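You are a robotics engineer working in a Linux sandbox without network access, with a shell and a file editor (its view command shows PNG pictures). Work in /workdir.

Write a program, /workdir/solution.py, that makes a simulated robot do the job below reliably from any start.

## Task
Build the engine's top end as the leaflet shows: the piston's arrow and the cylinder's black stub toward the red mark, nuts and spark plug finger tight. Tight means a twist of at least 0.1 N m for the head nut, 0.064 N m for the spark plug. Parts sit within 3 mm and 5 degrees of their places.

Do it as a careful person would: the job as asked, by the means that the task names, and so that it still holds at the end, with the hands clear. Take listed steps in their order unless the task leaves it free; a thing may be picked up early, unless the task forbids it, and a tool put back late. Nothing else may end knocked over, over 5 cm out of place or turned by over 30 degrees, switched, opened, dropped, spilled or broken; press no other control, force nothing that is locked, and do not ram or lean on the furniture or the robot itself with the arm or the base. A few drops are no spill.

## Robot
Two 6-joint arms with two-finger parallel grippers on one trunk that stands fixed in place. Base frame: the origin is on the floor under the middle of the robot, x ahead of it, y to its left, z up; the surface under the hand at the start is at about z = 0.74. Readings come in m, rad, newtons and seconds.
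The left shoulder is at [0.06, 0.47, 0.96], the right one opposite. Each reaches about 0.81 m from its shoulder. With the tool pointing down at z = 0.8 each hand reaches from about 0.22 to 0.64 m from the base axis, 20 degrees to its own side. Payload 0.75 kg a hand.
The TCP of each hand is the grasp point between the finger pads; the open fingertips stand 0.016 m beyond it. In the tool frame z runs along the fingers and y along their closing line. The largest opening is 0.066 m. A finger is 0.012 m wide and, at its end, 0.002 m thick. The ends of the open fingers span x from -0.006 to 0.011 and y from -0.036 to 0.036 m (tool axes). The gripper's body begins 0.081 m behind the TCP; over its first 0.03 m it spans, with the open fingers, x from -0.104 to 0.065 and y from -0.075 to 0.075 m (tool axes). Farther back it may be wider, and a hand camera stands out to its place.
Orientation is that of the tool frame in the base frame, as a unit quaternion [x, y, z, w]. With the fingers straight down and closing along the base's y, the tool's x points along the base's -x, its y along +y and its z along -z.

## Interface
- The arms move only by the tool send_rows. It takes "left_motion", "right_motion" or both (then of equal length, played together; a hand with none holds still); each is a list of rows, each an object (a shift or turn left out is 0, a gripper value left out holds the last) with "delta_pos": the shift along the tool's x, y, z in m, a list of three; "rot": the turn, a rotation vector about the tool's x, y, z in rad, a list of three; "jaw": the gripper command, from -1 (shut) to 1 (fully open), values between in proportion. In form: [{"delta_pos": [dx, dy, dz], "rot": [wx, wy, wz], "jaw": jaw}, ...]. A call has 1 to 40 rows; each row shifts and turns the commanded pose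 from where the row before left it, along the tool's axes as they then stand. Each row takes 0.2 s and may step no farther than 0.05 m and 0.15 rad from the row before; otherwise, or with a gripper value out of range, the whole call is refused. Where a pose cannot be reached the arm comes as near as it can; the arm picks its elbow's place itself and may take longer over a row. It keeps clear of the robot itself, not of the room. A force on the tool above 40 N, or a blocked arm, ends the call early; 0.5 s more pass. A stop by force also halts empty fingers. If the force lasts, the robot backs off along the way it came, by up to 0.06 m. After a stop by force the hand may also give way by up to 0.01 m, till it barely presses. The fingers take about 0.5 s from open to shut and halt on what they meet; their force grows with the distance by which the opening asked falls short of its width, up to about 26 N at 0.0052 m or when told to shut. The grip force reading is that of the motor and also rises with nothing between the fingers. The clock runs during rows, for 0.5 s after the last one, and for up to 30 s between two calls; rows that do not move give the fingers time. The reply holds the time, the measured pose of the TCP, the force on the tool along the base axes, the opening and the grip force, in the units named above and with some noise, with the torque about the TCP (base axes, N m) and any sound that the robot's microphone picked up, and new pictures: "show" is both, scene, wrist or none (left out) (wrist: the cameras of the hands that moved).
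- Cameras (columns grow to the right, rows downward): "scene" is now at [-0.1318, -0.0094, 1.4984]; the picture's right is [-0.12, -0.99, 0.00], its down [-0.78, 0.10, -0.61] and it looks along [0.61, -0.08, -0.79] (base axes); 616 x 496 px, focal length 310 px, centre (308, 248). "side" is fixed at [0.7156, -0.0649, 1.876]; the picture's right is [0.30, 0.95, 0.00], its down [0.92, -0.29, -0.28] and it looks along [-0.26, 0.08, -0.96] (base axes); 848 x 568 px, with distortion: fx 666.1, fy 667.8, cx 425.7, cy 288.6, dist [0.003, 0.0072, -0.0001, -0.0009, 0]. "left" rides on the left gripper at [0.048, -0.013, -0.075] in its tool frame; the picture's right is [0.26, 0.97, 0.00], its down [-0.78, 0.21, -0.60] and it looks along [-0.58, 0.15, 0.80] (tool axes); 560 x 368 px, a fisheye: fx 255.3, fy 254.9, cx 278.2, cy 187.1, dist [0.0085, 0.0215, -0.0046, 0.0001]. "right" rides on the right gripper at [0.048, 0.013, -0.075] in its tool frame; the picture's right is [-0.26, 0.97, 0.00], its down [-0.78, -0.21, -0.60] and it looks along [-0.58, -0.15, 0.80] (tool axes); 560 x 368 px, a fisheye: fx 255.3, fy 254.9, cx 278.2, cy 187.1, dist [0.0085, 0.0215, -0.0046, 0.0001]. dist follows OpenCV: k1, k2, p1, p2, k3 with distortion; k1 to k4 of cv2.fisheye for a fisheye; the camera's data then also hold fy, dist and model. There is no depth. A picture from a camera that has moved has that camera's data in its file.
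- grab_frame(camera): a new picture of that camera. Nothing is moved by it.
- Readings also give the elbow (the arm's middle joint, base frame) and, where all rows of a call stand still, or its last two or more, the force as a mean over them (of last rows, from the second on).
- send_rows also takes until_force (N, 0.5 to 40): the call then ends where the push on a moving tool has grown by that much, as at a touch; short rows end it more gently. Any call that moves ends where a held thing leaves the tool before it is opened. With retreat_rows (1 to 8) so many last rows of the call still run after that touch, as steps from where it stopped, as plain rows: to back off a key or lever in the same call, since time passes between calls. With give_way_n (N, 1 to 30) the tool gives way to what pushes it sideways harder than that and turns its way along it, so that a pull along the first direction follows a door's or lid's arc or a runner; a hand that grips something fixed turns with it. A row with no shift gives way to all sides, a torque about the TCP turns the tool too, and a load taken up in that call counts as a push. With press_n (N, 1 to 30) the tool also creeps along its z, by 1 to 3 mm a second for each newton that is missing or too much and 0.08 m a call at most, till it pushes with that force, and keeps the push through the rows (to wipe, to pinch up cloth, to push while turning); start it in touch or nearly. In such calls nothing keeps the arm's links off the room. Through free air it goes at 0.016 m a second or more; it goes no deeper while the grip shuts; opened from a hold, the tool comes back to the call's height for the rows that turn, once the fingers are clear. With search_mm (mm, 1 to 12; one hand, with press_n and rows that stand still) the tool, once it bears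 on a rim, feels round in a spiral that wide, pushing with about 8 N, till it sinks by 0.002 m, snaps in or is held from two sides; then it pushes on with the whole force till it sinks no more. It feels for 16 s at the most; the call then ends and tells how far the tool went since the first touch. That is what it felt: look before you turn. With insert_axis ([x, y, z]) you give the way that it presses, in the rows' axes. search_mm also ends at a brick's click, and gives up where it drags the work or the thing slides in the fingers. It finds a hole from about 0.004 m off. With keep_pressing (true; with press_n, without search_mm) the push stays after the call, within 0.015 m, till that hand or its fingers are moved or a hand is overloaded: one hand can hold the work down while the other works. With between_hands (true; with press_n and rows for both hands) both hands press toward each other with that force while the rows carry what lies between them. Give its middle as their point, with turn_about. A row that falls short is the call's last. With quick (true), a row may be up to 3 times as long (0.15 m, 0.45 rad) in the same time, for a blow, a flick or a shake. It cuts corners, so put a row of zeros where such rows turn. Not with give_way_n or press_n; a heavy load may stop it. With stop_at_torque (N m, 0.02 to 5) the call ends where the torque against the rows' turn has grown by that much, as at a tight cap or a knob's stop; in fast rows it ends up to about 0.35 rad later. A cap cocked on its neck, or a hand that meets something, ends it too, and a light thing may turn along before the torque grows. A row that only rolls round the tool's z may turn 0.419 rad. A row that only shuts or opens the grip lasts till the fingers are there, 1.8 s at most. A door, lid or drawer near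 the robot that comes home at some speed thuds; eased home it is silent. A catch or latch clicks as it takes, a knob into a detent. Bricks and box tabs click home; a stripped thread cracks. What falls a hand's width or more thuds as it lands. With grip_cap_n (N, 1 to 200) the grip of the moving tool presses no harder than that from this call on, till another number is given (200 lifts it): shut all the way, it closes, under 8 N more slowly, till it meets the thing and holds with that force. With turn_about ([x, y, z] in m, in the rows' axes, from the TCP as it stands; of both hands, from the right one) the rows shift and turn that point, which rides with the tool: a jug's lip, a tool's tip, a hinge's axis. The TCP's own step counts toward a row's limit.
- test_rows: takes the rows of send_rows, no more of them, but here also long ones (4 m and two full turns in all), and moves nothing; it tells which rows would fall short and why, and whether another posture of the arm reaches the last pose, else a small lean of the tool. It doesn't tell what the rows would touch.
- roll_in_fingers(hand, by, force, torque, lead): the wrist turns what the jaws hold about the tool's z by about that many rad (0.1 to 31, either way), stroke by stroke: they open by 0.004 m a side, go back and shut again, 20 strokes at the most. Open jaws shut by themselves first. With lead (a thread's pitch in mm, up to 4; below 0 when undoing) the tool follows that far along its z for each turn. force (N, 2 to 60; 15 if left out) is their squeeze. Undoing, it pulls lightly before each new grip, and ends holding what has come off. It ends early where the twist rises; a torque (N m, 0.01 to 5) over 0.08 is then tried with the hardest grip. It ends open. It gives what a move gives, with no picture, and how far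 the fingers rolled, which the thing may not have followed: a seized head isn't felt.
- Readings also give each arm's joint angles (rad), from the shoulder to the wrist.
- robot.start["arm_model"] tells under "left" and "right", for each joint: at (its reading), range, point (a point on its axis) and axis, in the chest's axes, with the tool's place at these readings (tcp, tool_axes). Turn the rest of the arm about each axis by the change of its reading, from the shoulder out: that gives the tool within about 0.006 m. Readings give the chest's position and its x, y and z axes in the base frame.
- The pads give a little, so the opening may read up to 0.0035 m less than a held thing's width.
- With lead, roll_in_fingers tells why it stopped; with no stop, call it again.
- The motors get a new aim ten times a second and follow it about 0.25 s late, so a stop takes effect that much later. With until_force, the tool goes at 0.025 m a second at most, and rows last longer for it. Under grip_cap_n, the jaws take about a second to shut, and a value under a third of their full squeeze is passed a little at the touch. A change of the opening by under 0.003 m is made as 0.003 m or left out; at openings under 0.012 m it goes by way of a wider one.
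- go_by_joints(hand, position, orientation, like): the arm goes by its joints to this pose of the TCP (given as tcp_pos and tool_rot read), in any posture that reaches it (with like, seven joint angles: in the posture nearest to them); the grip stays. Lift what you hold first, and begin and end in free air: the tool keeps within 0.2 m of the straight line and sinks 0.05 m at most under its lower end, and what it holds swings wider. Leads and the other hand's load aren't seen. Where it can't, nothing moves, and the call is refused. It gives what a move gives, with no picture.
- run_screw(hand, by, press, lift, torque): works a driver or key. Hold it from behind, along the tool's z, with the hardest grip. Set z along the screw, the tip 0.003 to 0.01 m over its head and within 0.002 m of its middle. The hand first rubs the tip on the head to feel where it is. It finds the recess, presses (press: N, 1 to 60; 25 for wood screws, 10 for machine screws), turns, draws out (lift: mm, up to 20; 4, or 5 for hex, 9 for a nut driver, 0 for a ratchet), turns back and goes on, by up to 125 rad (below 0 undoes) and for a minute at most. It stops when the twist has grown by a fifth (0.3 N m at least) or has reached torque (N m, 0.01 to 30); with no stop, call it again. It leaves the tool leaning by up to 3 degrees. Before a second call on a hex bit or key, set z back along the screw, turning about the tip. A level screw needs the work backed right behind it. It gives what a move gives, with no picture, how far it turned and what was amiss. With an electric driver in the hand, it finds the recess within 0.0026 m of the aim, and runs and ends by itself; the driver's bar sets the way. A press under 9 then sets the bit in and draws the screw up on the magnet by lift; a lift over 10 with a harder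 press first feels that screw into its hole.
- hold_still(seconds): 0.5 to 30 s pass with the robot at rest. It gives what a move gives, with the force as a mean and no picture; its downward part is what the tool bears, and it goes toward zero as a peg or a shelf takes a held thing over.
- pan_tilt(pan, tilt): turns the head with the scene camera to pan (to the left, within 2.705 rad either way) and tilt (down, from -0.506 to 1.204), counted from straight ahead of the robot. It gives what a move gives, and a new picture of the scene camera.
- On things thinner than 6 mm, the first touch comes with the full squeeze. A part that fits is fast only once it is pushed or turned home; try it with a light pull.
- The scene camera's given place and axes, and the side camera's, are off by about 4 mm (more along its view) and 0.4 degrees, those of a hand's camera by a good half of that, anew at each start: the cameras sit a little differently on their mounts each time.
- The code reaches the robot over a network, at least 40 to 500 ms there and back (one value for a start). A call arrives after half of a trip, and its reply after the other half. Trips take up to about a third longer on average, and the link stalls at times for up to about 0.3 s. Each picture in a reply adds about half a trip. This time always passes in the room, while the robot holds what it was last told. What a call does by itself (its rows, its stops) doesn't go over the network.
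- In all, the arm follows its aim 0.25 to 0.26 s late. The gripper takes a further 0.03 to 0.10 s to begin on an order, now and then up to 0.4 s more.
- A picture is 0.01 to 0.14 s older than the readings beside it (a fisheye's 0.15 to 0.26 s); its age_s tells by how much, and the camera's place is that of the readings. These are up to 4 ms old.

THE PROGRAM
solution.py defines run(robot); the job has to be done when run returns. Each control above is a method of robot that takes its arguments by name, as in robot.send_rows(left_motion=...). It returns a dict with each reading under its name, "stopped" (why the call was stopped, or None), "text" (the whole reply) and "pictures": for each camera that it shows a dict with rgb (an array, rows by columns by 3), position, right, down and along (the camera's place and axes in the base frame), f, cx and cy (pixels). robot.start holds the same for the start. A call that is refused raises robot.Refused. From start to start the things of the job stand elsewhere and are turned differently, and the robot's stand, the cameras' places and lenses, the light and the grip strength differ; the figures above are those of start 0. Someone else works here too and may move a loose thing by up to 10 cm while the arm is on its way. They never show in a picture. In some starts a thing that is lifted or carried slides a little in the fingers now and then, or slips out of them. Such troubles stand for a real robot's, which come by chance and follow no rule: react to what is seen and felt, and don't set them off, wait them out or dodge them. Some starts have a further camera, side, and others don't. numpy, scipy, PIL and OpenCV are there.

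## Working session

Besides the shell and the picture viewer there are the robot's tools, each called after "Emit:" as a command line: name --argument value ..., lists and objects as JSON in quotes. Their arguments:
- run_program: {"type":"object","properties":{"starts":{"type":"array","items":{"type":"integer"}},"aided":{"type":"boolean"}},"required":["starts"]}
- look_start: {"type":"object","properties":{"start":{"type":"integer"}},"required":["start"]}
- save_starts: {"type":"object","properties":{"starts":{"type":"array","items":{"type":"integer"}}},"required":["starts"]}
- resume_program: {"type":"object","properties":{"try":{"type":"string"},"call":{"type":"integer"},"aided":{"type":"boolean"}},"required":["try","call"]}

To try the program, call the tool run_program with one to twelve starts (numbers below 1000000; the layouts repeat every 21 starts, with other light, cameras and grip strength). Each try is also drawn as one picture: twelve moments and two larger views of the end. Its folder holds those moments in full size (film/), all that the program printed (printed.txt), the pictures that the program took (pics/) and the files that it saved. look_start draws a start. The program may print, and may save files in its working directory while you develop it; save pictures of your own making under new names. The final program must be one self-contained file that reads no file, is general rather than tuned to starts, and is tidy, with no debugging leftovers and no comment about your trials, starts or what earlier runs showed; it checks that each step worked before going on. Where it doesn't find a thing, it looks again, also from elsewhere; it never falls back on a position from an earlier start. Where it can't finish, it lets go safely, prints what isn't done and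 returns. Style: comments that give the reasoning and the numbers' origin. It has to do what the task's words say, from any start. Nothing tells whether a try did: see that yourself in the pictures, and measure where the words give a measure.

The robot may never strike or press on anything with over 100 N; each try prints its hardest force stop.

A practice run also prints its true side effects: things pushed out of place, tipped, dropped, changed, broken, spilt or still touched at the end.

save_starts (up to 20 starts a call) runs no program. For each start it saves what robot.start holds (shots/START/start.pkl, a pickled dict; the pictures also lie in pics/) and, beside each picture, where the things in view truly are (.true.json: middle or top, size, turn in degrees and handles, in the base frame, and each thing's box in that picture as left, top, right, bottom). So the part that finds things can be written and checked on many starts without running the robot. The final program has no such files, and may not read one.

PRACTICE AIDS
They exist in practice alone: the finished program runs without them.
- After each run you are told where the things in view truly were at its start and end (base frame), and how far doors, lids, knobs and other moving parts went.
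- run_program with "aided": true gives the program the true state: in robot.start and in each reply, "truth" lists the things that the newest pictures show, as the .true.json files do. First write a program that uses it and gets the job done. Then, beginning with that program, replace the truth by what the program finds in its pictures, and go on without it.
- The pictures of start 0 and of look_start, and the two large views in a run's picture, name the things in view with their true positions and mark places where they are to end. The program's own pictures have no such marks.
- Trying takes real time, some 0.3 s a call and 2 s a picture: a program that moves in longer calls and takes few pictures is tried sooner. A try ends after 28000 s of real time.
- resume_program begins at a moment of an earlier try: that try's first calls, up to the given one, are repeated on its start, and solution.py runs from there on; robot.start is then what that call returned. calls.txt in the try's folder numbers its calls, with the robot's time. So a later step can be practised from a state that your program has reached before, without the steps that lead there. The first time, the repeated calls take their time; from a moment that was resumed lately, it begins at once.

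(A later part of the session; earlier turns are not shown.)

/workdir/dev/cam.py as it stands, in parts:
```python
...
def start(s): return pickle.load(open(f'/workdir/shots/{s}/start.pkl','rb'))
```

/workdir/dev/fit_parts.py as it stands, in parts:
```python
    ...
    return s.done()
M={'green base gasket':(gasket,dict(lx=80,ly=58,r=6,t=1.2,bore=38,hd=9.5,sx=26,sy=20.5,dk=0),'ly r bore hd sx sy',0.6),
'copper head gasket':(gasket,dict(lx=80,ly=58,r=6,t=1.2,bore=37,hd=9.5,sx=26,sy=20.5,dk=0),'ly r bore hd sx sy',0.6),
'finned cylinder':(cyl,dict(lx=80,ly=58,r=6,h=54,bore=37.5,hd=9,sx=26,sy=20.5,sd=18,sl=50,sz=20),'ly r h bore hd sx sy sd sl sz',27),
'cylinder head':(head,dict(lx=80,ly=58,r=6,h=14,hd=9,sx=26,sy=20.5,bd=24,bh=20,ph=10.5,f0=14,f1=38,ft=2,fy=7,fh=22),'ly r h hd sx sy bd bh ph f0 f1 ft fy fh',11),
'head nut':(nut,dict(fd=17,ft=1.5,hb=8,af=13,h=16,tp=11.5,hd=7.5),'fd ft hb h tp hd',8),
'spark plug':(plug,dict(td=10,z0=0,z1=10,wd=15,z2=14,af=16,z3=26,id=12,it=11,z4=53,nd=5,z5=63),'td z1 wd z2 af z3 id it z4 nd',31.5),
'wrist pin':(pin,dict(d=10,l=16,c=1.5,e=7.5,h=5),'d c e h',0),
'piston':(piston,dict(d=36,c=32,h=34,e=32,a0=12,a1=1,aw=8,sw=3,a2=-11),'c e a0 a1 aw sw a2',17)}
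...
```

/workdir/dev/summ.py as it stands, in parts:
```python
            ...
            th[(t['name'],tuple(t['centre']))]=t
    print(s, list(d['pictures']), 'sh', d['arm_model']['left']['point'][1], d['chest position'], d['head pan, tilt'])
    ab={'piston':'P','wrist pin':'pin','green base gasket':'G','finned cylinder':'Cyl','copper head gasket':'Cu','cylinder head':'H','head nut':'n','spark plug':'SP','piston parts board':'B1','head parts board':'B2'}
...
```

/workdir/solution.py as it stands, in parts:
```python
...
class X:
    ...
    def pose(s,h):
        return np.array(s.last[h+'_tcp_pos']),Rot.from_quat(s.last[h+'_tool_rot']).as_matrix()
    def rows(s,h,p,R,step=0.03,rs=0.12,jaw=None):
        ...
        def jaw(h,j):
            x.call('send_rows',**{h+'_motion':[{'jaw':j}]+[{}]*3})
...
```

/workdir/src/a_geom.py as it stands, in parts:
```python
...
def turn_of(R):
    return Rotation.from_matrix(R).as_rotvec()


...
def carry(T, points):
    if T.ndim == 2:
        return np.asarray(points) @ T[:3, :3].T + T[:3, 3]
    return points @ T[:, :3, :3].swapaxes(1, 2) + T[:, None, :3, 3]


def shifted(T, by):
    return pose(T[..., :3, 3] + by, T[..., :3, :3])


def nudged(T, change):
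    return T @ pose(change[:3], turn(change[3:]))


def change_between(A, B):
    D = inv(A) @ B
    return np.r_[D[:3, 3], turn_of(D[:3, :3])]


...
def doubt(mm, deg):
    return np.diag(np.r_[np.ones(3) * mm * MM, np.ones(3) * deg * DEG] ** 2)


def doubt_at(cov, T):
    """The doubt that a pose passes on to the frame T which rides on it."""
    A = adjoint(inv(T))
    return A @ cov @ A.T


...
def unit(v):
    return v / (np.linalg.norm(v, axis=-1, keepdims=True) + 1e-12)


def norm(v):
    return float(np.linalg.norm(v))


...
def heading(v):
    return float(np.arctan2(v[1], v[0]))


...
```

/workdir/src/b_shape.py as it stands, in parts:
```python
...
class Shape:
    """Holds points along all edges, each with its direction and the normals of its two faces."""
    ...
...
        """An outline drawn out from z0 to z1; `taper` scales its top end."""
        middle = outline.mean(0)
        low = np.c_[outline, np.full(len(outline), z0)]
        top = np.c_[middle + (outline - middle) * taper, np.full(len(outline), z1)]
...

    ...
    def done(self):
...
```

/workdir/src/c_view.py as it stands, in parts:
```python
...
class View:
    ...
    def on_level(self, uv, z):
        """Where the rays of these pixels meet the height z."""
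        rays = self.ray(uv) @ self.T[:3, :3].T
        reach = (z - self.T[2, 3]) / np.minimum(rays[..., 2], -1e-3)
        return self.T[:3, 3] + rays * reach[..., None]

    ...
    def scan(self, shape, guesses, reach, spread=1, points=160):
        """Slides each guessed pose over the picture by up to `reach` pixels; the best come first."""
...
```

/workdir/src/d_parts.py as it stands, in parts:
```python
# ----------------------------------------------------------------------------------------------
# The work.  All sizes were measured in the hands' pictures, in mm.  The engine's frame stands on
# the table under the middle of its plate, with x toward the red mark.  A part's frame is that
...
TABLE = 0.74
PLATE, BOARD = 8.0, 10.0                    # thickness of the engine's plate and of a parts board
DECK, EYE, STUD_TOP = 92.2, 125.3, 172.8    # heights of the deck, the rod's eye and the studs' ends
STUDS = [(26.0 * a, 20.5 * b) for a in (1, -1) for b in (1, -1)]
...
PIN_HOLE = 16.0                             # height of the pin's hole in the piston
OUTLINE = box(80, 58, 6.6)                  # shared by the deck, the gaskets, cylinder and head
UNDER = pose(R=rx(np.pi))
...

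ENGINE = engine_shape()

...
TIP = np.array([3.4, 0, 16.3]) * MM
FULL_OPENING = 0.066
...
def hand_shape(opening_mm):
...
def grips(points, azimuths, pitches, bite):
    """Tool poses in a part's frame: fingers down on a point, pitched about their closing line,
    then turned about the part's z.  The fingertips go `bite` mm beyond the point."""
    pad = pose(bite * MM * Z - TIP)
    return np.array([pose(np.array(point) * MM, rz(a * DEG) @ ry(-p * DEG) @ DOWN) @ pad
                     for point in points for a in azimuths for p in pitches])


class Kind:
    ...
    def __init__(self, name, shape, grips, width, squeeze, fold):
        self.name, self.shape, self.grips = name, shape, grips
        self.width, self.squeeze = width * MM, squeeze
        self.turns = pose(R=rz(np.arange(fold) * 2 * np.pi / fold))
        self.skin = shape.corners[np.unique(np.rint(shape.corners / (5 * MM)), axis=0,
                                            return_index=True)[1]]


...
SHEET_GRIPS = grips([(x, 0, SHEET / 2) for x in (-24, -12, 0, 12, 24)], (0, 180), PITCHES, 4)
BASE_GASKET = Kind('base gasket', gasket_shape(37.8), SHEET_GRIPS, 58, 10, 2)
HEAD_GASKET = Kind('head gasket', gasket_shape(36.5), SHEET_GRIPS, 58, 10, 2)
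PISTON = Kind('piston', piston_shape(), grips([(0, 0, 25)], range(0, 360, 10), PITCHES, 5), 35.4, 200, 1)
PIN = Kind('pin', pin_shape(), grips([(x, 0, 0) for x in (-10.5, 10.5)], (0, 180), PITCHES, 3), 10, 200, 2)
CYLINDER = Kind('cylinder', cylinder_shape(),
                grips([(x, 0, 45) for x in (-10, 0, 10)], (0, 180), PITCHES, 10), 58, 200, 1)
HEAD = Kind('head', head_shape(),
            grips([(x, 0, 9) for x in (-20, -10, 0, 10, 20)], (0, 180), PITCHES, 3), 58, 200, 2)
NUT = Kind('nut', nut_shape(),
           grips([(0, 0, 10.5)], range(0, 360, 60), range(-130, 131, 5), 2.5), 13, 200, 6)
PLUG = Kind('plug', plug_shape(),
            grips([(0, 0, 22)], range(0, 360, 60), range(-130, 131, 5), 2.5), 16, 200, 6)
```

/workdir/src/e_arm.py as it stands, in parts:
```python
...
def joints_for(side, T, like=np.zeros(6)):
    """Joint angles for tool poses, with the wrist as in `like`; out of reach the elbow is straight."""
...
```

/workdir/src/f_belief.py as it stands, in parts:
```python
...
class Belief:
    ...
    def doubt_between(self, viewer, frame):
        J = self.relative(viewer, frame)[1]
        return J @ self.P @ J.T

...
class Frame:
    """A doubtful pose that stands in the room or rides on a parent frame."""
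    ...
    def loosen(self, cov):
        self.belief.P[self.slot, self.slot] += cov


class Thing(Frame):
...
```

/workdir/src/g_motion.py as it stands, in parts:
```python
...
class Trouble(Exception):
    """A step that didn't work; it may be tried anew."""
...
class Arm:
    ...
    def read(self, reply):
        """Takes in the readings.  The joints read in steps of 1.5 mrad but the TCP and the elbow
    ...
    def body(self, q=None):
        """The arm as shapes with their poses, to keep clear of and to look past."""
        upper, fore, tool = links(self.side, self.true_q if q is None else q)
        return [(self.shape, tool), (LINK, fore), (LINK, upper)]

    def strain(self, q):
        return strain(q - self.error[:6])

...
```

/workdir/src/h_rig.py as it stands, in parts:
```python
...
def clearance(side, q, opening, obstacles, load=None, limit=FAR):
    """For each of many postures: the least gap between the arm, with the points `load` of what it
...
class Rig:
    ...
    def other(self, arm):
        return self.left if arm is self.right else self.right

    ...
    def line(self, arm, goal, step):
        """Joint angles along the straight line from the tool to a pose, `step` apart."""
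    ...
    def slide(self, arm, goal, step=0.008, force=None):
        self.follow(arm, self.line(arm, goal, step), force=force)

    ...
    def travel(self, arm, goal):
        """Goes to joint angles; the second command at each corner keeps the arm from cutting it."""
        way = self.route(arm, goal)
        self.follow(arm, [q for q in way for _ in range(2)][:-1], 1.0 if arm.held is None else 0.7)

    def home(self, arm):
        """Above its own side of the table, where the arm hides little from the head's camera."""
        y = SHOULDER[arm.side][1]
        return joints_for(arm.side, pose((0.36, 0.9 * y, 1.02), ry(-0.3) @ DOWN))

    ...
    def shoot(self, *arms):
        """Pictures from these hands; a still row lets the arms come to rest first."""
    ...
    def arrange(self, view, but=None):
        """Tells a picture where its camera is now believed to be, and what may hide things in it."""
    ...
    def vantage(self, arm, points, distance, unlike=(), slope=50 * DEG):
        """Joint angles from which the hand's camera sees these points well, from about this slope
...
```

```bash
cd /workdir; python - <<'E'
s=open('src/d_parts.py').read()
s=s.replace('''        self.skin = shape.corners[np.unique(np.rint(shape.corners / (5 * MM)), axis=0,
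                                            return_index=True)[1]]
''','''        points = np.vstack([shape.corners, shape.point])
        self.skin = points[np.unique(np.rint(points / 0.012), axis=0, return_index=True)[1]]
        self.opening = min(self.width + 0.014, FULL_OPENING)
''')
open('src/d_parts.py','w').write(s)
E
cat > src/k_find.py <<'E'

# ----------------------------------------------------------------------------------------------
# Finding things.
# ----------------------------------------------------------------------------------------------

def blobs(mask, least):
    """The pixels of each connected patch that has at least so many."""
    count, labels, stats, _ = cv2.connectedComponentsWithStats(mask.astype(np.uint8))
    return [np.argwhere(labels == k)[:, ::-1] for k in range(1, count) if stats[k, 4] >= least]


def flat_doubt(mm, deg):
    """Of a thing that stands flat on the table."""
    return doubt(np.array([mm, mm, 0.3]), np.array([0.1, 0.1, deg]))


class Finder(Rig):
    def overview(self):
        view = View(self.robot.grab_frame(camera='scene')['pictures']['scene'])
        # The head's camera is told to about 4 mm (more along its view) and 0.4 degrees.
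        if self.head_camera is None:
            self.head_camera = Frame(self.belief, view.told, doubt(np.array([4, 4, 8]), 0.45))
        view.camera = self.head_camera
        self.arrange(view)
        return view

    def find_engine(self, view):
        """By its red mark: the plate is tried all round each red patch."""
        red, green, blue = np.moveaxis(view.soft, 2, 0)
        fits = []
        for pixels in blobs((red > 1.9 * green) & (green < 1.45 * blue) & (red > 60), 6):
            mark = view.on_level(pixels.mean(0), TABLE + PLATE * MM)
            if 0.25 < mark[0] < 0.75 and abs(mark[1]) < 0.5:
                guesses = inv(view.T) @ pose(mark, rz(np.arange(0, 360, 6) * DEG)) @ pose((-0.0715, 0, -0.008))
                fits += [view.fit(ENGINE, T, flat_doubt(10, 5), width=1.7)
                         for _, T in view.scan(ENGINE, guesses, 2, 0)[:3]]
        best = max(fits, key=lambda fit: fit.score * min(fit.count, 150), default=None)
        if best is None or best.score < 0.4:
            raise Trouble("the engine isn't to be seen")
        T = view.T @ best.T
        self.engine = Thing(self.belief, ENGINE, pose((*T[:2, 3], TABLE), rz(heading(T[:3, 0]))),
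                            flat_doubt(12, 3))
        self.things.append(self.engine)
        self.track(view, self.engine, 0.35)

    def calibrate(self, arm):
        """Looks at the engine from several sides, which shows the errors of the arm's joints."""
        target = carry(self.engine.T, np.array([(*stud, z) for stud in STUDS for z in (20, 100, 170)]) * MM)
        rays, good = [], 0
        for distance, slope in ((0.3, 50), (0.24, 35), (0.24, 65), (0.22, 45), (0.3, 55), (0.26, 40)):
            self.travel(arm, self.vantage(arm, target, distance, rays, slope * DEG))
            view, = self.shoot(arm)
            rays.append(view.camera.T[:3, 2])
            good += self.track(view, self.engine).good
            self.glance(view)
            if good == 4:
                return
        if good < 2:
            raise Trouble("the %s hand's camera doesn't make out the engine" % arm.side)

    def glance(self, view):
        pass

    def nearer_arm(self, point):
        return min(self.arms, key=lambda arm: norm(point - SHOULDER[arm.side]))

    def inspect(self, thing, arm):
        """Two close looks from different sides."""
        rays, good = [], 0
        for slope in (55, 40, 65, 45):
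            points = carry(thing.T, thing.kind.skin)
            self.travel(arm, self.vantage(arm, points, 0.115 + thing.shape.radius, rays, slope * DEG))
            view, = self.shoot(arm)
            rays.append(unit(thing.middle - view.camera.T[:3, 3]))
            good += self.track(view, thing).good
            if good == 2:
                return
        if not good:
            raise Trouble("the %s isn't where it was" % thing.kind.name)
E
cat > src/m_handle.py <<'E'

# ----------------------------------------------------------------------------------------------
# Handling: choosing a grip, taking, putting down and handing over.
# ----------------------------------------------------------------------------------------------

APPROACH = pose(-np.outer([0, 0.012, 0.028, 0.05], Z))      # a grip, and the hand's way to it
# How well a part's place in the fingers is known, in the tool's axes at the fingertips: the pads
# centre and align it, but it may shift along them and swing about their closing line.
GRIP_DOUBT = doubt(np.array([1.0, 0.4, 1.0]), np.array([1.2, 3.0, 1.2]))


def posture_costs(arm, poses, opening, obstacles, load=None, needed=1 * MM):
    """The cost of each row of tool poses (many rows, a few poses each); infinite if one of them is
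    out of reach or too near to something."""
    q = joints_for(arm.side, poses[:, 0])
    q = joints_for(arm.side, poses, q[:, None])
    costs = arm.strain(q).max(1)
    costs[np.abs(np.diff(q, axis=1)).max((1, 2), initial=0) > 0.9] = np.inf
    for k in range(poses.shape[1]):
        ok = np.flatnonzero(np.isfinite(costs))
        if len(ok):
            gap = clearance(arm.side, q[ok, k], opening, obstacles, load, 0.008)
            costs[ok] += np.where(gap < needed, np.inf, (1 - gap / 0.008) ** 2)
    return costs


class Handler(Finder):
    def pick_costs(self, arm, thing, T, grips, obstacles=None):
        """Of taking a thing that lies at T with each of these grips."""
        if obstacles is None:
            obstacles = self.obstacles(arm, [thing], other_arm=False)
        tool = T @ grips
        poses = np.concatenate([tool[:, None] @ APPROACH, shifted(tool, 0.025 * Z)[:, None]], 1)
        return posture_costs(arm, poses, thing.kind.opening, obstacles + [(thing.shape, T)])

    def hold(self, arm, thing, grip):
        """Takes note that the fingers have shut on a thing, and so have centred and aligned it."""
        pad = pose(TIP)
        off = change_between(grip @ pad, inv(thing.T) @ arm.T @ pad) * [1, 0, 1, 0, 1, 0]
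        local = pad @ inv(nudged(grip @ pad, off))
        thing.set(local, doubt_at(GRIP_DOUBT, inv(pad) @ local), arm)
        arm.held = thing

    def reach_for(self, arm, thing, grip):
        """Brings the open fingers round a thing, looking at it anew on the way in, and shuts them."""
        kind = thing.kind
        self.jaw(arm, kind.opening)
        self.travel(arm, joints_for(arm.side, thing.T @ grip @ APPROACH[-1]))
        for back in (0.05, 0.018):
            self.settle(arm, thing.T @ grip @ pose(-back * Z), 2 * MM, 2 * MM, tries=2)
            view, = self.shoot(arm)
            if not self.track(view, thing).good:
                raise Trouble("the %s isn't where it was" % kind.name)
        self.slide(arm, thing.T @ grip @ pose(-0.005 * Z))
        self.settle(arm, thing.T @ grip, 0.7 * MM, 0.7 * MM)
        self.jaw(arm, 0, kind.squeeze)
        self.send({arm: [{}] * 2})
        note('grip', kind.name, arm.side, 'width', arm.opening, 'off', mmdeg(change_between(thing.T @ grip, arm.T)))  #D
        if not -0.005 < arm.opening - kind.width < 0.004:
            self.jaw(arm, kind.opening)
            raise Trouble('the fingers missed the %s' % kind.name)

    def take(self, arm, thing, grip):
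        self.reach_for(arm, thing, grip)
        self.hold(arm, thing, grip)
        lifted = shifted(arm.T, 0.018 * Z)
        self.slide(arm, lifted)
        self.slide(arm, shifted(lifted, 0.012 * Z) @ pose(-0.025 * Z))

    def let_go(self, arm, opening, T, cov, parent=None):
        """Opens the fingers on a thing that now has the pose T, and backs away from it."""
        thing, arm.held = arm.held, None
        self.jaw(arm, opening)
        thing.set(T, cov, parent)
        self.slide(arm, arm.T @ pose(-0.05 * Z))

    def check_hold(self, arm, views):
        """Finds the held thing in the fingers anew, since it may have slid on the way."""
        thing = arm.held
        if arm.opening < thing.kind.width - 0.005:
            raise Trouble('the %s has slipped out' % thing.kind.name)
        for looseness in (2.0, 20.0):
            thing.loosen(doubt_at(GRIP_DOUBT * looseness, inv(pose(TIP)) @ thing.local))
            if any([self.track(view, thing).good for view in views]):
                return
        raise Trouble("the %s isn't to be seen in the fingers" % thing.kind.name)

    def hand_over(self, thing, goal_costs):
        """From the left hand to the right, in the air before the engine; each holds one end."""
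        left, right, kind = self.left, self.right, thing.kind
        self.check_hold(left, self.shoot(left))
        places = np.array([pose((x, y, z), rz(a * DEG)) for x in (0.3, 0.36) for y in (-0.04, 0.04)
                           for z in (0.91, 0.98) for a in (-115, -90, -65, 65, 90, 115)])
        tools = places @ inv(thing.local)
        room = self.obstacles(left, other_arm=False)
        costs = posture_costs(left, tools[:, None], left.opening, room, carry(thing.local, kind.skin), 0.007)
        costs += 60 * (FAR - clearance('left', joints_for('left', tools), left.opening, room))
        fit_for_goal = np.flatnonzero(np.isfinite(goal_costs))
        options = []
        for k in np.argsort(costs)[:8]:
            obstacles = room + left.body(joints_for('left', tools[k]))
            total = costs[k] + goal_costs[fit_for_goal] + self.pick_costs(
                right, thing, places[k], kind.grips[fit_for_goal], obstacles)
            options.append((total.min(), k, fit_for_goal[total.argmin()]))
        cost, k, grip = min(options)
        note('hand over', cost, places[k][:3, 3], grip_name(kind.grips[grip]))  #D
        if np.isinf(cost):
            raise Trouble('no way to hand over the %s' % kind.name)
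        self.travel(left, joints_for('left', tools[k]))
        self.check_hold(left, self.shoot(left))
        self.reach_for(right, thing, kind.grips[grip])
        self.hold(right, thing, kind.grips[grip])
        left.held = None
        self.jaw(left, kind.opening)
        self.slide(left, left.T @ pose(-0.06 * Z))

    def free_spots(self, thing, arm):
        """Level places on the table to put a thing down on, the best first."""
        near_edge = self.engine.T[0, 3] - 0.22 + 0.02 + thing.shape.radius
        spots = np.array([(x, y, TABLE) for x in np.arange(near_edge, 0.62, 0.02) for y in np.arange(-0.5, 0.25, 0.02)])
        gaps = np.min([shape.distance(carry(inv(T), spots + 0.004 * Z), 0.12)
                       for shape, T in self.obstacles(arm, [thing], other_arm=False)], axis=0)
        gaps -= np.linalg.norm(thing.kind.skin[:, :2], axis=1).max() if thing.kind is not PLUG else 0.035
        reach = [np.linalg.norm(spots - SHOULDER[a.side] * [1, 1, 0] - TABLE * Z, axis=1) for a in (arm, self.right)]
        costs = sum((np.abs(r - 0.42) / 0.15) ** 2 for r in reach) - np.minimum(gaps, 0.05) / 0.025
        chosen = []
        for k in np.argsort(costs):
            if gaps[k] > 0.008 and all(norm(spots[k] - s) > 0.035 for s in chosen):
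                chosen.append(spots[k])
        return chosen[:6]

    def relay(self, arm, thing, grips, costs, goal_costs):
        """The best of these grips to move a thing with, and where to, so that the right hand can
        then take it as the goal asks: (cost, grip, pose)."""
        kind, best = thing.kind, (np.inf, None, None)
        few = np.argsort(costs)[:min(np.isfinite(costs).sum(), 60)]
        wanted = np.argsort(goal_costs)[:min(np.isfinite(goal_costs).sum(), 60)]
        for rank, spot in enumerate(self.free_spots(thing, arm)):
            for yaw in np.arange(0, 360, 15) * DEG:
                T = pose(spot, rz(yaw))
                after = (self.pick_costs(self.right, thing, T, kind.grips[wanted]) + goal_costs[wanted]).min()
                if after + 0.3 * rank < best[0]:
                    total = after + 0.3 * rank + costs[few] + self.pick_costs(arm, thing, T, grips[few])
                    best = min(best, (total.min(), grips[few[total.argmin()]], T), key=lambda b: b[0])
            if np.isfinite(best[0]) and rank >= 1:
                break
        return best

    def put(self, arm, T):
        """Sets the held thing down on the table."""
        thing = arm.held
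        self.travel(arm, joints_for(arm.side, shifted(T, 0.035 * Z) @ inv(thing.local)))
        self.check_hold(arm, self.shoot(arm))
        self.slide(arm, shifted(T, 0.012 * Z) @ inv(thing.local))
        self.settle(arm, shifted(T, 0.004 * Z) @ inv(thing.local), 2 * MM, 1 * MM, tries=3)
        self.slide(arm, shifted(T, -0.002 * Z) @ inv(thing.local), force=-1.0 * Z)
        note('put at', mmdeg(change_between(T, thing.T)))  #D
        self.slide(arm, arm.T, force=0 * Z)
        self.let_go(arm, thing.kind.opening, T, doubt(np.array([3, 3, 0.5]), np.array([0.5, 0.5, 4])))

    def fetch(self, thing, goal_costs):
        """Gets a thing into the right hand with a grip that suits the goal."""
        kind, right = thing.kind, self.right
        for _ in range(4):
            arm = self.nearer_arm(thing.middle)
            self.park(self.other(arm))
            self.inspect(thing, arm)
            costs = {a: self.pick_costs(a, thing, thing.T, kind.grips) for a in self.arms}
            direct = costs[right] + goal_costs
            note('fetch', kind.name, 'direct', direct.min(), [c.min() for c in costs.values()], truth_off(self, thing))  #D
            if direct.min() < 7:
                self.park(self.left)
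                return self.take(right, thing, kind.grips[direct.argmin()])
            if kind in (BASE_GASKET, HEAD_GASKET, PIN):
                # Such a thing can't be taken up from the bare table, so it is held by one end.
                at, lean = kind.grips[:, 0, :] @ np.r_[TIP, 1], -kind.grips[:, 0, 2]
                ends = costs[self.left] + np.where((at * lean > 0) & (np.abs(at) > 0.6 * np.abs(at).max()),
                                                   8 * (np.abs(lean) - 0.68) ** 2, np.inf)
                self.park(right)
                self.take(self.left, thing, kind.grips[ends.argmin()])
                return self.hand_over(thing, goal_costs)
            cost, grip, T, arm = min((self.relay(a, thing, kind.grips, costs[a], goal_costs) + (a,)
                                      for a in self.arms if np.isfinite(costs[a]).any()),
                                     key=lambda b: b[0], default=(np.inf, None, None, None))
            if np.isinf(cost):
                raise Trouble('no grip on the %s' % kind.name)
            note('relay', arm.side, cost, grip_name(grip), T[:3, 3], heading(T[:3, 0]) / DEG)  #D
            self.park(self.other(arm))
            self.take(arm, thing, grip)
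            self.put(arm, T)
        raise Trouble('the %s never lies right' % kind.name)

    def park(self, arm):
        if norm(arm.true_q - self.home(arm)) > 0.1:
            self.travel(arm, self.home(arm))
E
cat > src/p_job.py <<'E'

# ----------------------------------------------------------------------------------------------
# The job.
# ----------------------------------------------------------------------------------------------

class Job(Handler):
    head_camera = None

    def goal_costs(self, thing, seat, rise):
        """Of lowering a part by `rise` onto its seat with each grip, and letting go of it there."""
        kind = thing.kind
        obstacles = self.obstacles(self.right, [thing], other_arm=False)
        costs = []
        for turned in kind.turns:
            tool = self.engine.T @ seat @ turned @ kind.grips
            down = [shifted(tool, share * rise * Z) for share in (1, 0.66, 0.33)]
            poses = np.stack(down + [tool @ back for back in APPROACH], 1)
            costs.append(posture_costs(self.right, poses, min(kind.width + 0.006, FULL_OPENING), obstacles))
        at = carry(kind.grips, TIP[None])[:, 0]
        return np.min(costs, axis=0) + (np.abs(at[:, 0]) / 0.02) ** 2

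    def watch(self, points):
        """Brings the left hand's camera to where it sees the work."""
        self.travel(self.left, self.vantage(self.left, points, 0.15, slope=25 * DEG))

    def look_at_work(self):
        views = self.shoot(self.right, self.left)
        for view in views:
            self.track(view, self.engine)
        self.track(views[1], self.right, 0.6)
        return views

    def align(self, thing, target, across=0.35 * MM, along=1.0 * MM, axis=Z):
        """Brings the held part to a pose on the engine, until the pictures agree that it is there."""
        for attempt in range(4):
            point = thing.local[:3, 3]
            self.settle(self.right, self.engine.T @ target @ inv(thing.local), across, along, axis, point)
            for view in self.look_at_work():
                self.track(view, thing)
            miss = change_between(self.engine.T @ target, thing.T)
            note('align', mmdeg(miss), 'sd', mmdeg(np.sqrt(np.diag(self.belief.doubt_between(self.engine, thing)))), truth_off(self, thing))  #D
            off = thing.T[:3, 3] - (self.engine.T @ target)[:3, 3]
            if norm(off - axis * (off @ axis)) < 1.8 * across and abs(off @ axis) < 2 * along and norm(miss[3:]) < 1.3 * DEG:
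                return

    def sink(self, thing, seat, down_to, most=5.0):
        """Lowers the held part toward its seat, pressing harder as it sticks; returns its height."""
        force, height = 0.0, (inv(self.engine.T @ seat) @ thing.T)[2, 3]
        while height > down_to + 0.7 * MM and force <= most:
            goal = max(height - 0.006, down_to - 0.5 * MM)
            self.slide(self.right, self.engine.T @ shifted(seat, goal * Z) @ inv(thing.local), 0.004, -force * Z)
            height, before = (inv(self.engine.T @ seat) @ thing.T)[2, 3], height
            note('sink', 'F', force, mmdeg(change_between(self.engine.T @ seat, thing.T)))  #D
            force = force + 1.25 if before - height < 0.3 * (before - goal) else 0.5 * force
        return height

    def stack(self, thing, seat_mm, entry_mm, drop_mm):
        """Puts a part on from above: it meets its guides at the height `entry_mm`, and is let go
        `drop_mm` over its seat."""
        kind, right = thing.kind, self.right
        seat, rise = pose(seat_mm * MM * Z), (STUD_TOP - seat_mm + 15) * MM
        self.fetch(thing, self.goal_costs(thing, shifted(seat, drop_mm * MM * Z), rise))
        tools = self.engine.T @ shifted(seat @ kind.turns, rise * Z) @ inv(thing.local)
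        k = np.argmin(right.strain(joints_for('right', tools)))
        seat = seat @ kind.turns[k]
        self.park(self.left) if norm(self.left.T[:2, 3] - self.engine.T[:2, 3]) < 0.12 else None
        self.travel(right, joints_for('right', tools[k]))
        self.watch(carry(self.engine.T, np.array([(*stud, z) for stud in STUDS for z in (entry_mm - 10, entry_mm)]) * MM))
        self.check_hold(right, self.look_at_work())
        self.settle(right, self.engine.T @ shifted(seat, rise * Z) @ inv(thing.local), 1 * MM, 2 * MM, tries=3)
        self.align(thing, shifted(seat, (entry_mm + 4 - seat_mm) * MM * Z))
        height = self.sink(thing, seat, drop_mm * MM)
        for view in self.look_at_work():  #D
            self.track(view, thing)  #D
        note('sunk', height, mmdeg(change_between(self.engine.T @ seat, thing.T)), truth_off(self, thing))  #D
        self.slide(right, right.T, force=0 * Z)
        self.let_go(right, min(kind.width + 0.006, FULL_OPENING), seat, doubt(np.array([0.7, 0.7, 2]), 2), self.engine)
        for view in self.look_at_work():
            self.track(view, thing)
        note('placed', mmdeg(change_between(seat, thing.local)), truth_off(self, thing))  #D
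E
cat > dev/harness.py <<'E'

# ---------------- dev harness ----------------
import pickle, time, traceback, base64, zlib
np.set_printoptions(linewidth=200,suppress=True,precision=3)
DEV=dict(lines=[],fits=[],calls=0,t=0,truth={},sends=[],cpu=0)
def note(*a):
    DEV['lines'].append('%4d %4.0f '%(DEV['calls'],DEV['t'])+' '.join(('%.4g'%x if isinstance(x,float) else str(x)) for x in a))
def mmdeg(c): return '['+' '.join('%.1f'%x for x in np.r_[c[:3]*1e3,c[3:]/DEG])+']'
def grip_name(G):
    z=G[:3,2]; y=G[:3,1]; x=np.cross(y,Z)
    return 'at%s az%.0f p%.0f'%(np.round(carry(G,TIP)*1e3),heading(x)/DEG,np.arctan2(z@x,-z[2])/DEG)
NAMES={'base gasket':'green base gasket','head gasket':'copper head gasket','piston':'piston','pin':'wrist pin','cylinder':'finned cylinder','head':'cylinder head','nut':'head nut','plug':'spark plug'}
def truth_off(job,thing):
    c=[t for t in DEV['truth'].get('last',[]) if t['name']==NAMES[thing.kind.name]]
    if not c: return ''
    m=thing.middle if thing.kind is not CYLINDER else carry(thing.T,[0,0,0.027])
    t=min(c,key=lambda t:norm(t['centre']-m))
    return 'TRUE %s yaw %s tilt %s est-true %s'%(np.round(carry(inv(job.engine.T),t['centre'])*1e3),t['yaw'],t['tilt'],np.round((m-t['centre'])*1e3,1))
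class Spy:
    def __init__(s,r): s._r=r; s.start=r.start; s.Refused=r.Refused
    def __getattr__(s,n):
        f=getattr(s._r,n)
        def g(**k):
            r=f(**k); DEV['calls']+=1; DEV['t']=r.get('t',DEV['t'])
            if r.get('truth'): DEV['truth']['last']=r['truth']
            for c,p in r.get('pictures',{}).items(): p['name']='%03d_%s'%(DEV['calls'],c)
            if r.get('stopped'): note('STOPPED',r['stopped'])
            for l in r['text'].split('\n'):
                if l and not l.startswith(('t:','left_','right_','chest','head pan','left joints','right joints','truth','taken')) and not r.get('pictures'): note('TEXT',l[:200])
            DEV['reply']={a:b for a,b in r.items() if a not in('pictures','text')}
            return r
        return g
_vi=View.__init__
def _init(s,p): _vi(s,p); s.pic=p
View.__init__=_init
def _label(f): return f.kind.name if getattr(f,'kind',None) else 'hand '+f.side if isinstance(f,Arm) else 'engine' if f.shape is ENGINE else 'board'
def _shape_key(sh):
    for k,v in globals().items():
        if v is sh: return k
        if isinstance(v,Kind) and v.shape is sh: return k+'.shape'
    return None
PICS={}
_track=Rig.track
def track(s,view,frame,*a,**k):
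    prior=inv(view.camera.T)@frame.T
    f=_track(s,view,frame,*a,**k); own=frame is view.camera.parent
    name=view.pic.get('name','000')
    if name not in PICS: PICS[name]={**view.pic,'rgb':cv2.imencode('.png',view.rgb)[1]}
    hands={id(a.shape):'hand_shape(%.1f)'%(a.opening/MM) for a in s.arms}
    key=lambda sh: hands.get(id(sh)) or _shape_key(sh)
    DEV['fits'].append(dict(pic=name,what=_label(frame),shape=key(frame.shape),T=f.T,prior=prior,cov=f.cov,score=f.score,count=f.count,good=f.good,surprise=f.surprise,cam=view.camera.T,covers=[(key(sh),T) for sh,T in view.covers],truth=DEV['truth'].get('last'),held=isinstance(getattr(frame,'parent',None),Arm)))
    if not own or not f.good: note('  fit',name,_label(frame),'%.2f n%d s%.1f'%(f.score,f.count,f.surprise),'' if f.good else 'BAD',mmdeg(change_between(prior,f.T)))
    return f
Rig.track=track
_send=Rig.send
def send(s,rows,**k):
    q0={a.side:a.q for a in rows}
    try: return _send(s,rows,**k)
    finally:
        for a in rows: DEV['sends'].append(dict(call=DEV['calls'],side=a.side,q0=q0[a.side],q=a.q,aim=a.aim,lead=a.lead.copy(),play=a.play.copy(),push=a.push,rows=len(rows[a]),T=a.T,reply=DEV.get('reply')))
Rig.send=send
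_settle=Rig.settle
def settle(s,arm,goal,across=0.5*MM,along=1.0*MM,axis=Z,point=TIP,tries=7):
    n=DEV['calls']; r=_settle(s,arm,goal,across,along,axis,point,tries)
    if across<1*MM: note('  settle',arm.side,DEV['calls']-n,'calls',r,mmdeg(np.r_[carry(arm.T,point)-carry(goal,point),turn_of(arm.T[:3,:3]@goal[:3,:3].T)]))
    return r
Rig.settle=settle
def from_truth(job,truth):
    kinds={NAMES[k.name]:k for k in (BASE_GASKET,HEAD_GASKET,PISTON,PIN,CYLINDER,HEAD,NUT,PLUG)}
    for t in truth:
        c=np.array(t['centre']); yaw=t['yaw']*DEG; k=kinds.get(t['name'])
        if 'board' in t['name']:
            sh=PIN_BOARD if 'piston' in t['name'] else PLUG_BOARD
            if not any(x.shape is sh for x in job.things): job.things.append(Thing(job.belief,sh,pose((c[0],c[1],TABLE),rz(yaw)),flat_doubt(1,1)))
        if k is None or any(x.kind is k and (k is not NUT or norm(x.middle-c)<0.012) for x in job.things): continue
        if k is PIN: T=pose(c,rz(yaw+np.pi/2)); cov=doubt(1.5,2)
        elif t['tilt']>60: T=pose(c,rz(yaw)@ry(np.pi/2))@pose(-k.shape.middle); cov=doubt(2,30)
        else: T=pose(c,rz(yaw))@pose(-k.shape.middle*[0,0,1]); cov=doubt(1.5,np.array([1,1,0])*t['tilt']*0.6+1)
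        job.things.append(Thing(job.belief,k.shape,T,cov,k))
def dump():
    open('notes.txt','w').write('\n'.join(DEV['lines'])+'\n')
    pickle.dump(dict(fits=DEV['fits'],sends=DEV['sends'],pics=PICS,extra=DEV.get('extra')),open('dev.pkl','wb'))
def run(robot):
    t0=time.process_time()
    try: main(Spy(robot))
    except Exception:
        tb=traceback.format_exc(); note(tb); print(tb[-500:])
    finally:
        note('END cpu',time.process_time()-t0); print(DEV['lines'][-1]); dump()
E
cat > dev/main.py <<'E'
def main(robot):
    job=Job(robot)
    for arm in job.arms: job.park(arm)
    job.find_engine(job.overview()); note('engine',job.engine.T[:3,3],heading(job.engine.T[:3,0])/DEG)
    E=job.engine.T[:3,3]
    job.room.append((Shape().prism(box(300,900),0,300,edges='').done(),pose((E[0]+0.37,0.35,TABLE),ry(0.25))))
    job.room.append((Shape().prism(box(2000,100),0,1500,edges='').done(),pose((0.5,-0.70,0))))
    from_truth(job,robot.start['truth']); from_truth(job,DEV['truth']['last'])
    for arm in job.arms:
        job.calibrate(arm); job.park(arm); note('cal',arm.side,arm.error[:6]/DEG,arm.error[6:12]*1e3,job.engine.T[:3,3])
    part=lambda k:[t for t in job.things if t.kind is k][0]
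    job.stack(part(BASE_GASKET),DECK,STUD_TOP,8)
    job.stack(part(PISTON),EYE-PIN_HOLE,EYE+8.6,-3)
E
sed -i 's/^ENGINE = engine_shape()/ENGINE, PIN_BOARD, PLUG_BOARD = engine_shape(), board_shape(True), board_shape(False)/' src/d_parts.py
cat > dev/build.sh <<'E'
#!/bin/bash
cd /workdir; cat src/[a-y]_*.py dev/harness.py ${1:-dev/main.py} > solution.py; python -m py_compile solution.py && wc -l solution.py
E
chmod +x dev/build.sh; dev/build.sh
```

```text
1655 solution.py
```

```bash
cd /workdir; ls; wc -l src/* dev/*.py; cat dev/build.sh; cat src/a_geom.py src/b_shape.py
```

```text
__pycache__
dev
pics
runs
shots
solution.py
src
start0
view
   125 src/a_geom.py
   113 src/b_shape.py
   204 src/c_view.py
   185 src/d_parts.py
    74 src/e_arm.py
    83 src/f_belief.py
   160 src/g_motion.py
   255 src/h_rig.py
    79 src/k_find.py
   195 src/m_handle.py
    80 src/p_job.py
    59 dev/base.py
    35 dev/cam.py
    18 dev/closeups.py
    11 dev/fing0.py
    36 dev/fing1.py
    31 dev/fing2.py
    45 dev/fing3.py
    36 dev/fit_eng.py
    61 dev/fit_parts.py
     9 dev/fr.py
     8 dev/fr2.py
    89 dev/harness.py
    23 dev/kin.py
    39 dev/kinerr.py
    13 dev/main.py
    15 dev/mont.py
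    15 dev/rect.py
    10 dev/summ.py
    17 dev/tau.py
    13 dev/tau2.py
    10 dev/tau3.py
    14 dev/top.py
     6 dev/v.py
    43 dev/xlib.py
  2209 total
#!/bin/bash
cd /workdir; cat src/[a-y]_*.py dev/harness.py ${1:-dev/main.py} > solution.py; python -m py_compile solution.py && wc -l solution.py
from functools import lru_cache

import cv2
import numpy as np
from scipy.sparse.csgraph import dijkstra
from scipy.spatial.transform import Rotation

MM = 1e-3
DEG = np.pi / 180
X, Y, Z = np.eye(3)


# ----------------------------------------------------------------------------------------------
# Poses are 4 x 4 matrices.  A small change of pose is a six-vector (shift, turn) in the pose's
# own axes, and the doubt about a pose is the covariance of such a vector.
# ----------------------------------------------------------------------------------------------

def turn(v):
    return Rotation.from_rotvec(v).as_matrix()


def turn_of(R):
    return Rotation.from_matrix(R).as_rotvec()


def skew(v):
    return np.array([[0, -v[2], v[1]], [v[2], 0, -v[0]], [-v[1], v[0], 0]])


def about(axis, angle):
    """The turn by an angle, or the turns by many, about a unit axis."""
    angle, K = np.asarray(angle, float)[..., None, None], skew(axis)
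    return np.eye(3) + np.sin(angle) * K + (1 - np.cos(angle)) * (K @ K)


def rx(angle):
    return about(X, angle)


def ry(angle):
    return about(Y, angle)


def rz(angle):
    return about(Z, angle)


def pose(p=(0, 0, 0), R=np.eye(3)):
    T = np.zeros(np.broadcast_shapes(np.shape(p)[:-1], R.shape[:-2]) + (4, 4))
    T[..., :3, :3], T[..., :3, 3], T[..., 3, 3] = R, p, 1
    return T


def inv(T):
    back = T[..., :3, :3].swapaxes(-1, -2)
    return pose(-(back @ T[..., :3, 3:])[..., 0], back)


def carry(T, points):
    if T.ndim == 2:
        return np.asarray(points) @ T[:3, :3].T + T[:3, 3]
    return points @ T[:, :3, :3].swapaxes(1, 2) + T[:, None, :3, 3]


def shifted(T, by):
    return pose(T[..., :3, 3] + by, T[..., :3, :3])


def nudged(T, change):
    return T @ pose(change[:3], turn(change[3:]))


def change_between(A, B):
    D = inv(A) @ B
    return np.r_[D[:3, 3], turn_of(D[:3, :3])]


def adjoint(T):
    """Takes a small change given in the axes of T to the axes in which T itself is given."""
    A = np.zeros((6, 6))
    A[:3, :3] = A[3:, 3:] = T[:3, :3]
    A[:3, 3:] = skew(T[:3, 3]) @ T[:3, :3]
    return A


def doubt(mm, deg):
    return np.diag(np.r_[np.ones(3) * mm * MM, np.ones(3) * deg * DEG] ** 2)


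def doubt_at(cov, T):
    """The doubt that a pose passes on to the frame T which rides on it."""
    A = adjoint(inv(T))
    return A @ cov @ A.T


def between(A, B, share):
    """The pose that lies this share of the way from A to B."""
    step = turn_of(A[:3, :3].T @ B[:3, :3])
    return pose(A[:3, 3] + share * (B[:3, 3] - A[:3, 3]), A[:3, :3] @ turn(share * step))


def unit(v):
    return v / (np.linalg.norm(v, axis=-1, keepdims=True) + 1e-12)


def norm(v):
    return float(np.linalg.norm(v))


def angle_between(a, b):
    return float(np.arccos(np.clip(unit(a) @ unit(b), -1, 1)))


def wrap(a, period=2 * np.pi):
    return (a + period / 2) % period - period / 2


def heading(v):
    return float(np.arctan2(v[1], v[0]))


def swing(a, b):
    """The least turn that takes direction a to direction b."""
    return turn(unit(np.cross(a, b)) * angle_between(a, b))


# ----------------------------------------------------------------------------------------------
# Shapes: unions of convex prisms, with lines drawn on their faces.  Sizes are given in mm.
# ----------------------------------------------------------------------------------------------

def ring(d, n=40, at=(0, 0), phase=0.0):
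    a = phase + np.arange(n) * 2 * np.pi / n
    return np.c_[np.cos(a), np.sin(a)] * d / 2 + at


def hexagon(flats):
    """Corners on the x axis, so two of the flats face along y."""
    return ring(flats / np.cos(np.pi / 6), 6)


def box(lx, ly, r=0.0, at=(0, 0)):
    signs = np.array([[1, 1], [-1, 1], [-1, -1], [1, -1]])
    arcs = []
    for k, s in enumerate(signs):
        a = (k + np.linspace(0, 1, 7 if r else 1)) * np.pi / 2
        arcs.append(s * [lx / 2 - r, ly / 2 - r] + r * np.c_[np.cos(a), np.sin(a)])
    return np.vstack(arcs) + at


ALONG_X = pose(R=ry(np.pi / 2))
ALONG_Y = pose(R=rx(-np.pi / 2))


class Shape:
    """Holds points along all edges, each with its direction and the normals of its two faces."""

    def __init__(self):
        self.pieces, self.solids = [], []

    def _line(self, a, b, face_a, face_b, frame, solid, smooth=False, dark=0):
        n = max(1, round(norm(b - a) / 0.7))
        R = frame[:3, :3]
        points = (a + (b - a) * ((np.arange(n) + 0.5) / n)[:, None]) @ R.T + frame[:3, 3]
        same = np.r_[R @ (b - a) / n * MM, R @ face_a, R @ face_b, solid, smooth, dark]
        self.pieces.append(np.c_[points * MM, np.tile(same, (n, 1))])

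    def block(self, low, top, frame=np.eye(4), edges='tbs', dark=0):
        """A convex solid between two loops of corners.  `edges` names those to look for: top,
        bottom, sides, and with 'o' only where they are the solid's outline."""
        middle = np.vstack([low, top]).mean(0)

        def outward(normals, anchors):
            return unit(normals) * np.sign((normals * (anchors - middle)).sum(-1, keepdims=True))

        sides = outward(np.cross(np.roll(low, -1, 0) - low, top - low), low)
        caps = [outward(np.cross(v, np.roll(v, -1, 0)).sum(0), v[0]) for v in (top, low)]
        me = len(self.solids)
        for level, cap, letter in zip((top, low), caps, 'tb'):
            if letter in edges:
                for a, b, side in zip(level, np.roll(level, -1, 0), sides):
                    self._line(a, b, cap, side, frame, me, 'o' in edges, dark * (letter == 't'))
        if 's' in edges:
            for a, b, left, right in zip(low, top, np.roll(sides, 1, 0), sides):
                self._line(a, b, left, right, frame, me, 'o' in edges or left @ right > 0.8)
        few = slice(None, None, len(low) // 12 if len(low) > 30 else 1)
        normals = np.vstack([sides[few], *caps]) @ frame[:3, :3].T
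        anchors = carry(frame, np.vstack([low[few], top[:1], low[:1]])) * MM
        corners = carry(frame, np.vstack([low[few], top[few]])) * MM
        self.solids.append((normals, (normals * anchors).sum(1), corners))
        return self

    def prism(self, outline, z0, z1, frame=np.eye(4), edges='tbs', taper=1.0, dark=0):
        """An outline drawn out from z0 to z1; `taper` scales its top end."""
        middle = outline.mean(0)
        low = np.c_[outline, np.full(len(outline), z0)]
        top = np.c_[middle + (outline - middle) * taper, np.full(len(outline), z1)]
        return self.block(low, top, frame, edges, dark)

    def mark(self, outline, z, frame=np.eye(4), dark=1):
        """A hole's rim or a drawing on the last prism; dark: 1 if darker inside, -1 if lighter."""
        points = np.c_[outline, np.full(len(outline), z)]
        for a, b in zip(points, np.roll(points, -1, 0)):
            self._line(a, b, Z, Z, frame, len(self.solids) - 1, dark=dark)
        return self

    def done(self):
        rows = np.vstack([np.zeros((0, 15)), *self.pieces])
        self.point, self.step = rows[:, 0:3], rows[:, 3:6]
        self.face_a, self.face_b = rows[:, 6:9], rows[:, 9:12]
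        self.solid, self.smooth, self.dark = rows[:, 12].astype(int), rows[:, 13] > 0, rows[:, 14]
        self.corners = np.vstack([c for _, _, c in self.solids])
        self.low, self.high = self.corners.min(0), self.corners.max(0)
        self.middle, self.radius = (self.low + self.high) / 2, norm(self.high - self.low) / 2
        return self

    def hides(self, eye, points, grow, own=None):
        """Which points lie behind or in the shape (grown by `grow`), seen from `eye`."""
        hidden = np.zeros(len(points), bool)
        rays = points - eye
        for k, (normals, offsets, _) in enumerate(self.solids):
            rate = rays @ normals.T
            rate[np.abs(rate) < 1e-12] = 1e-12
            t = (offsets + grow - normals @ eye) / rate
            enter = np.where(rate < 0, t, 0.0).max(1)
            leave = np.where(rate > 0, t, 1.0).min(1)
            hit = enter < leave
            hidden |= hit if own is None else hit & (own != k)
        return hidden

    def distance(self, points, limit):
        """Distance of points from the shape, up to a limit.  It comes out too small beside the
        shape's edges, which errs to safety."""
        found = np.full(len(points), limit)
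        for normals, offsets, corners in self.solids:
            near = np.flatnonzero(((points > corners.min(0) - limit)
                                   & (points < corners.max(0) + limit)).all(1))
            found[near] = np.minimum(found[near], (points[near] @ normals.T - offsets).max(1))
        return found
```

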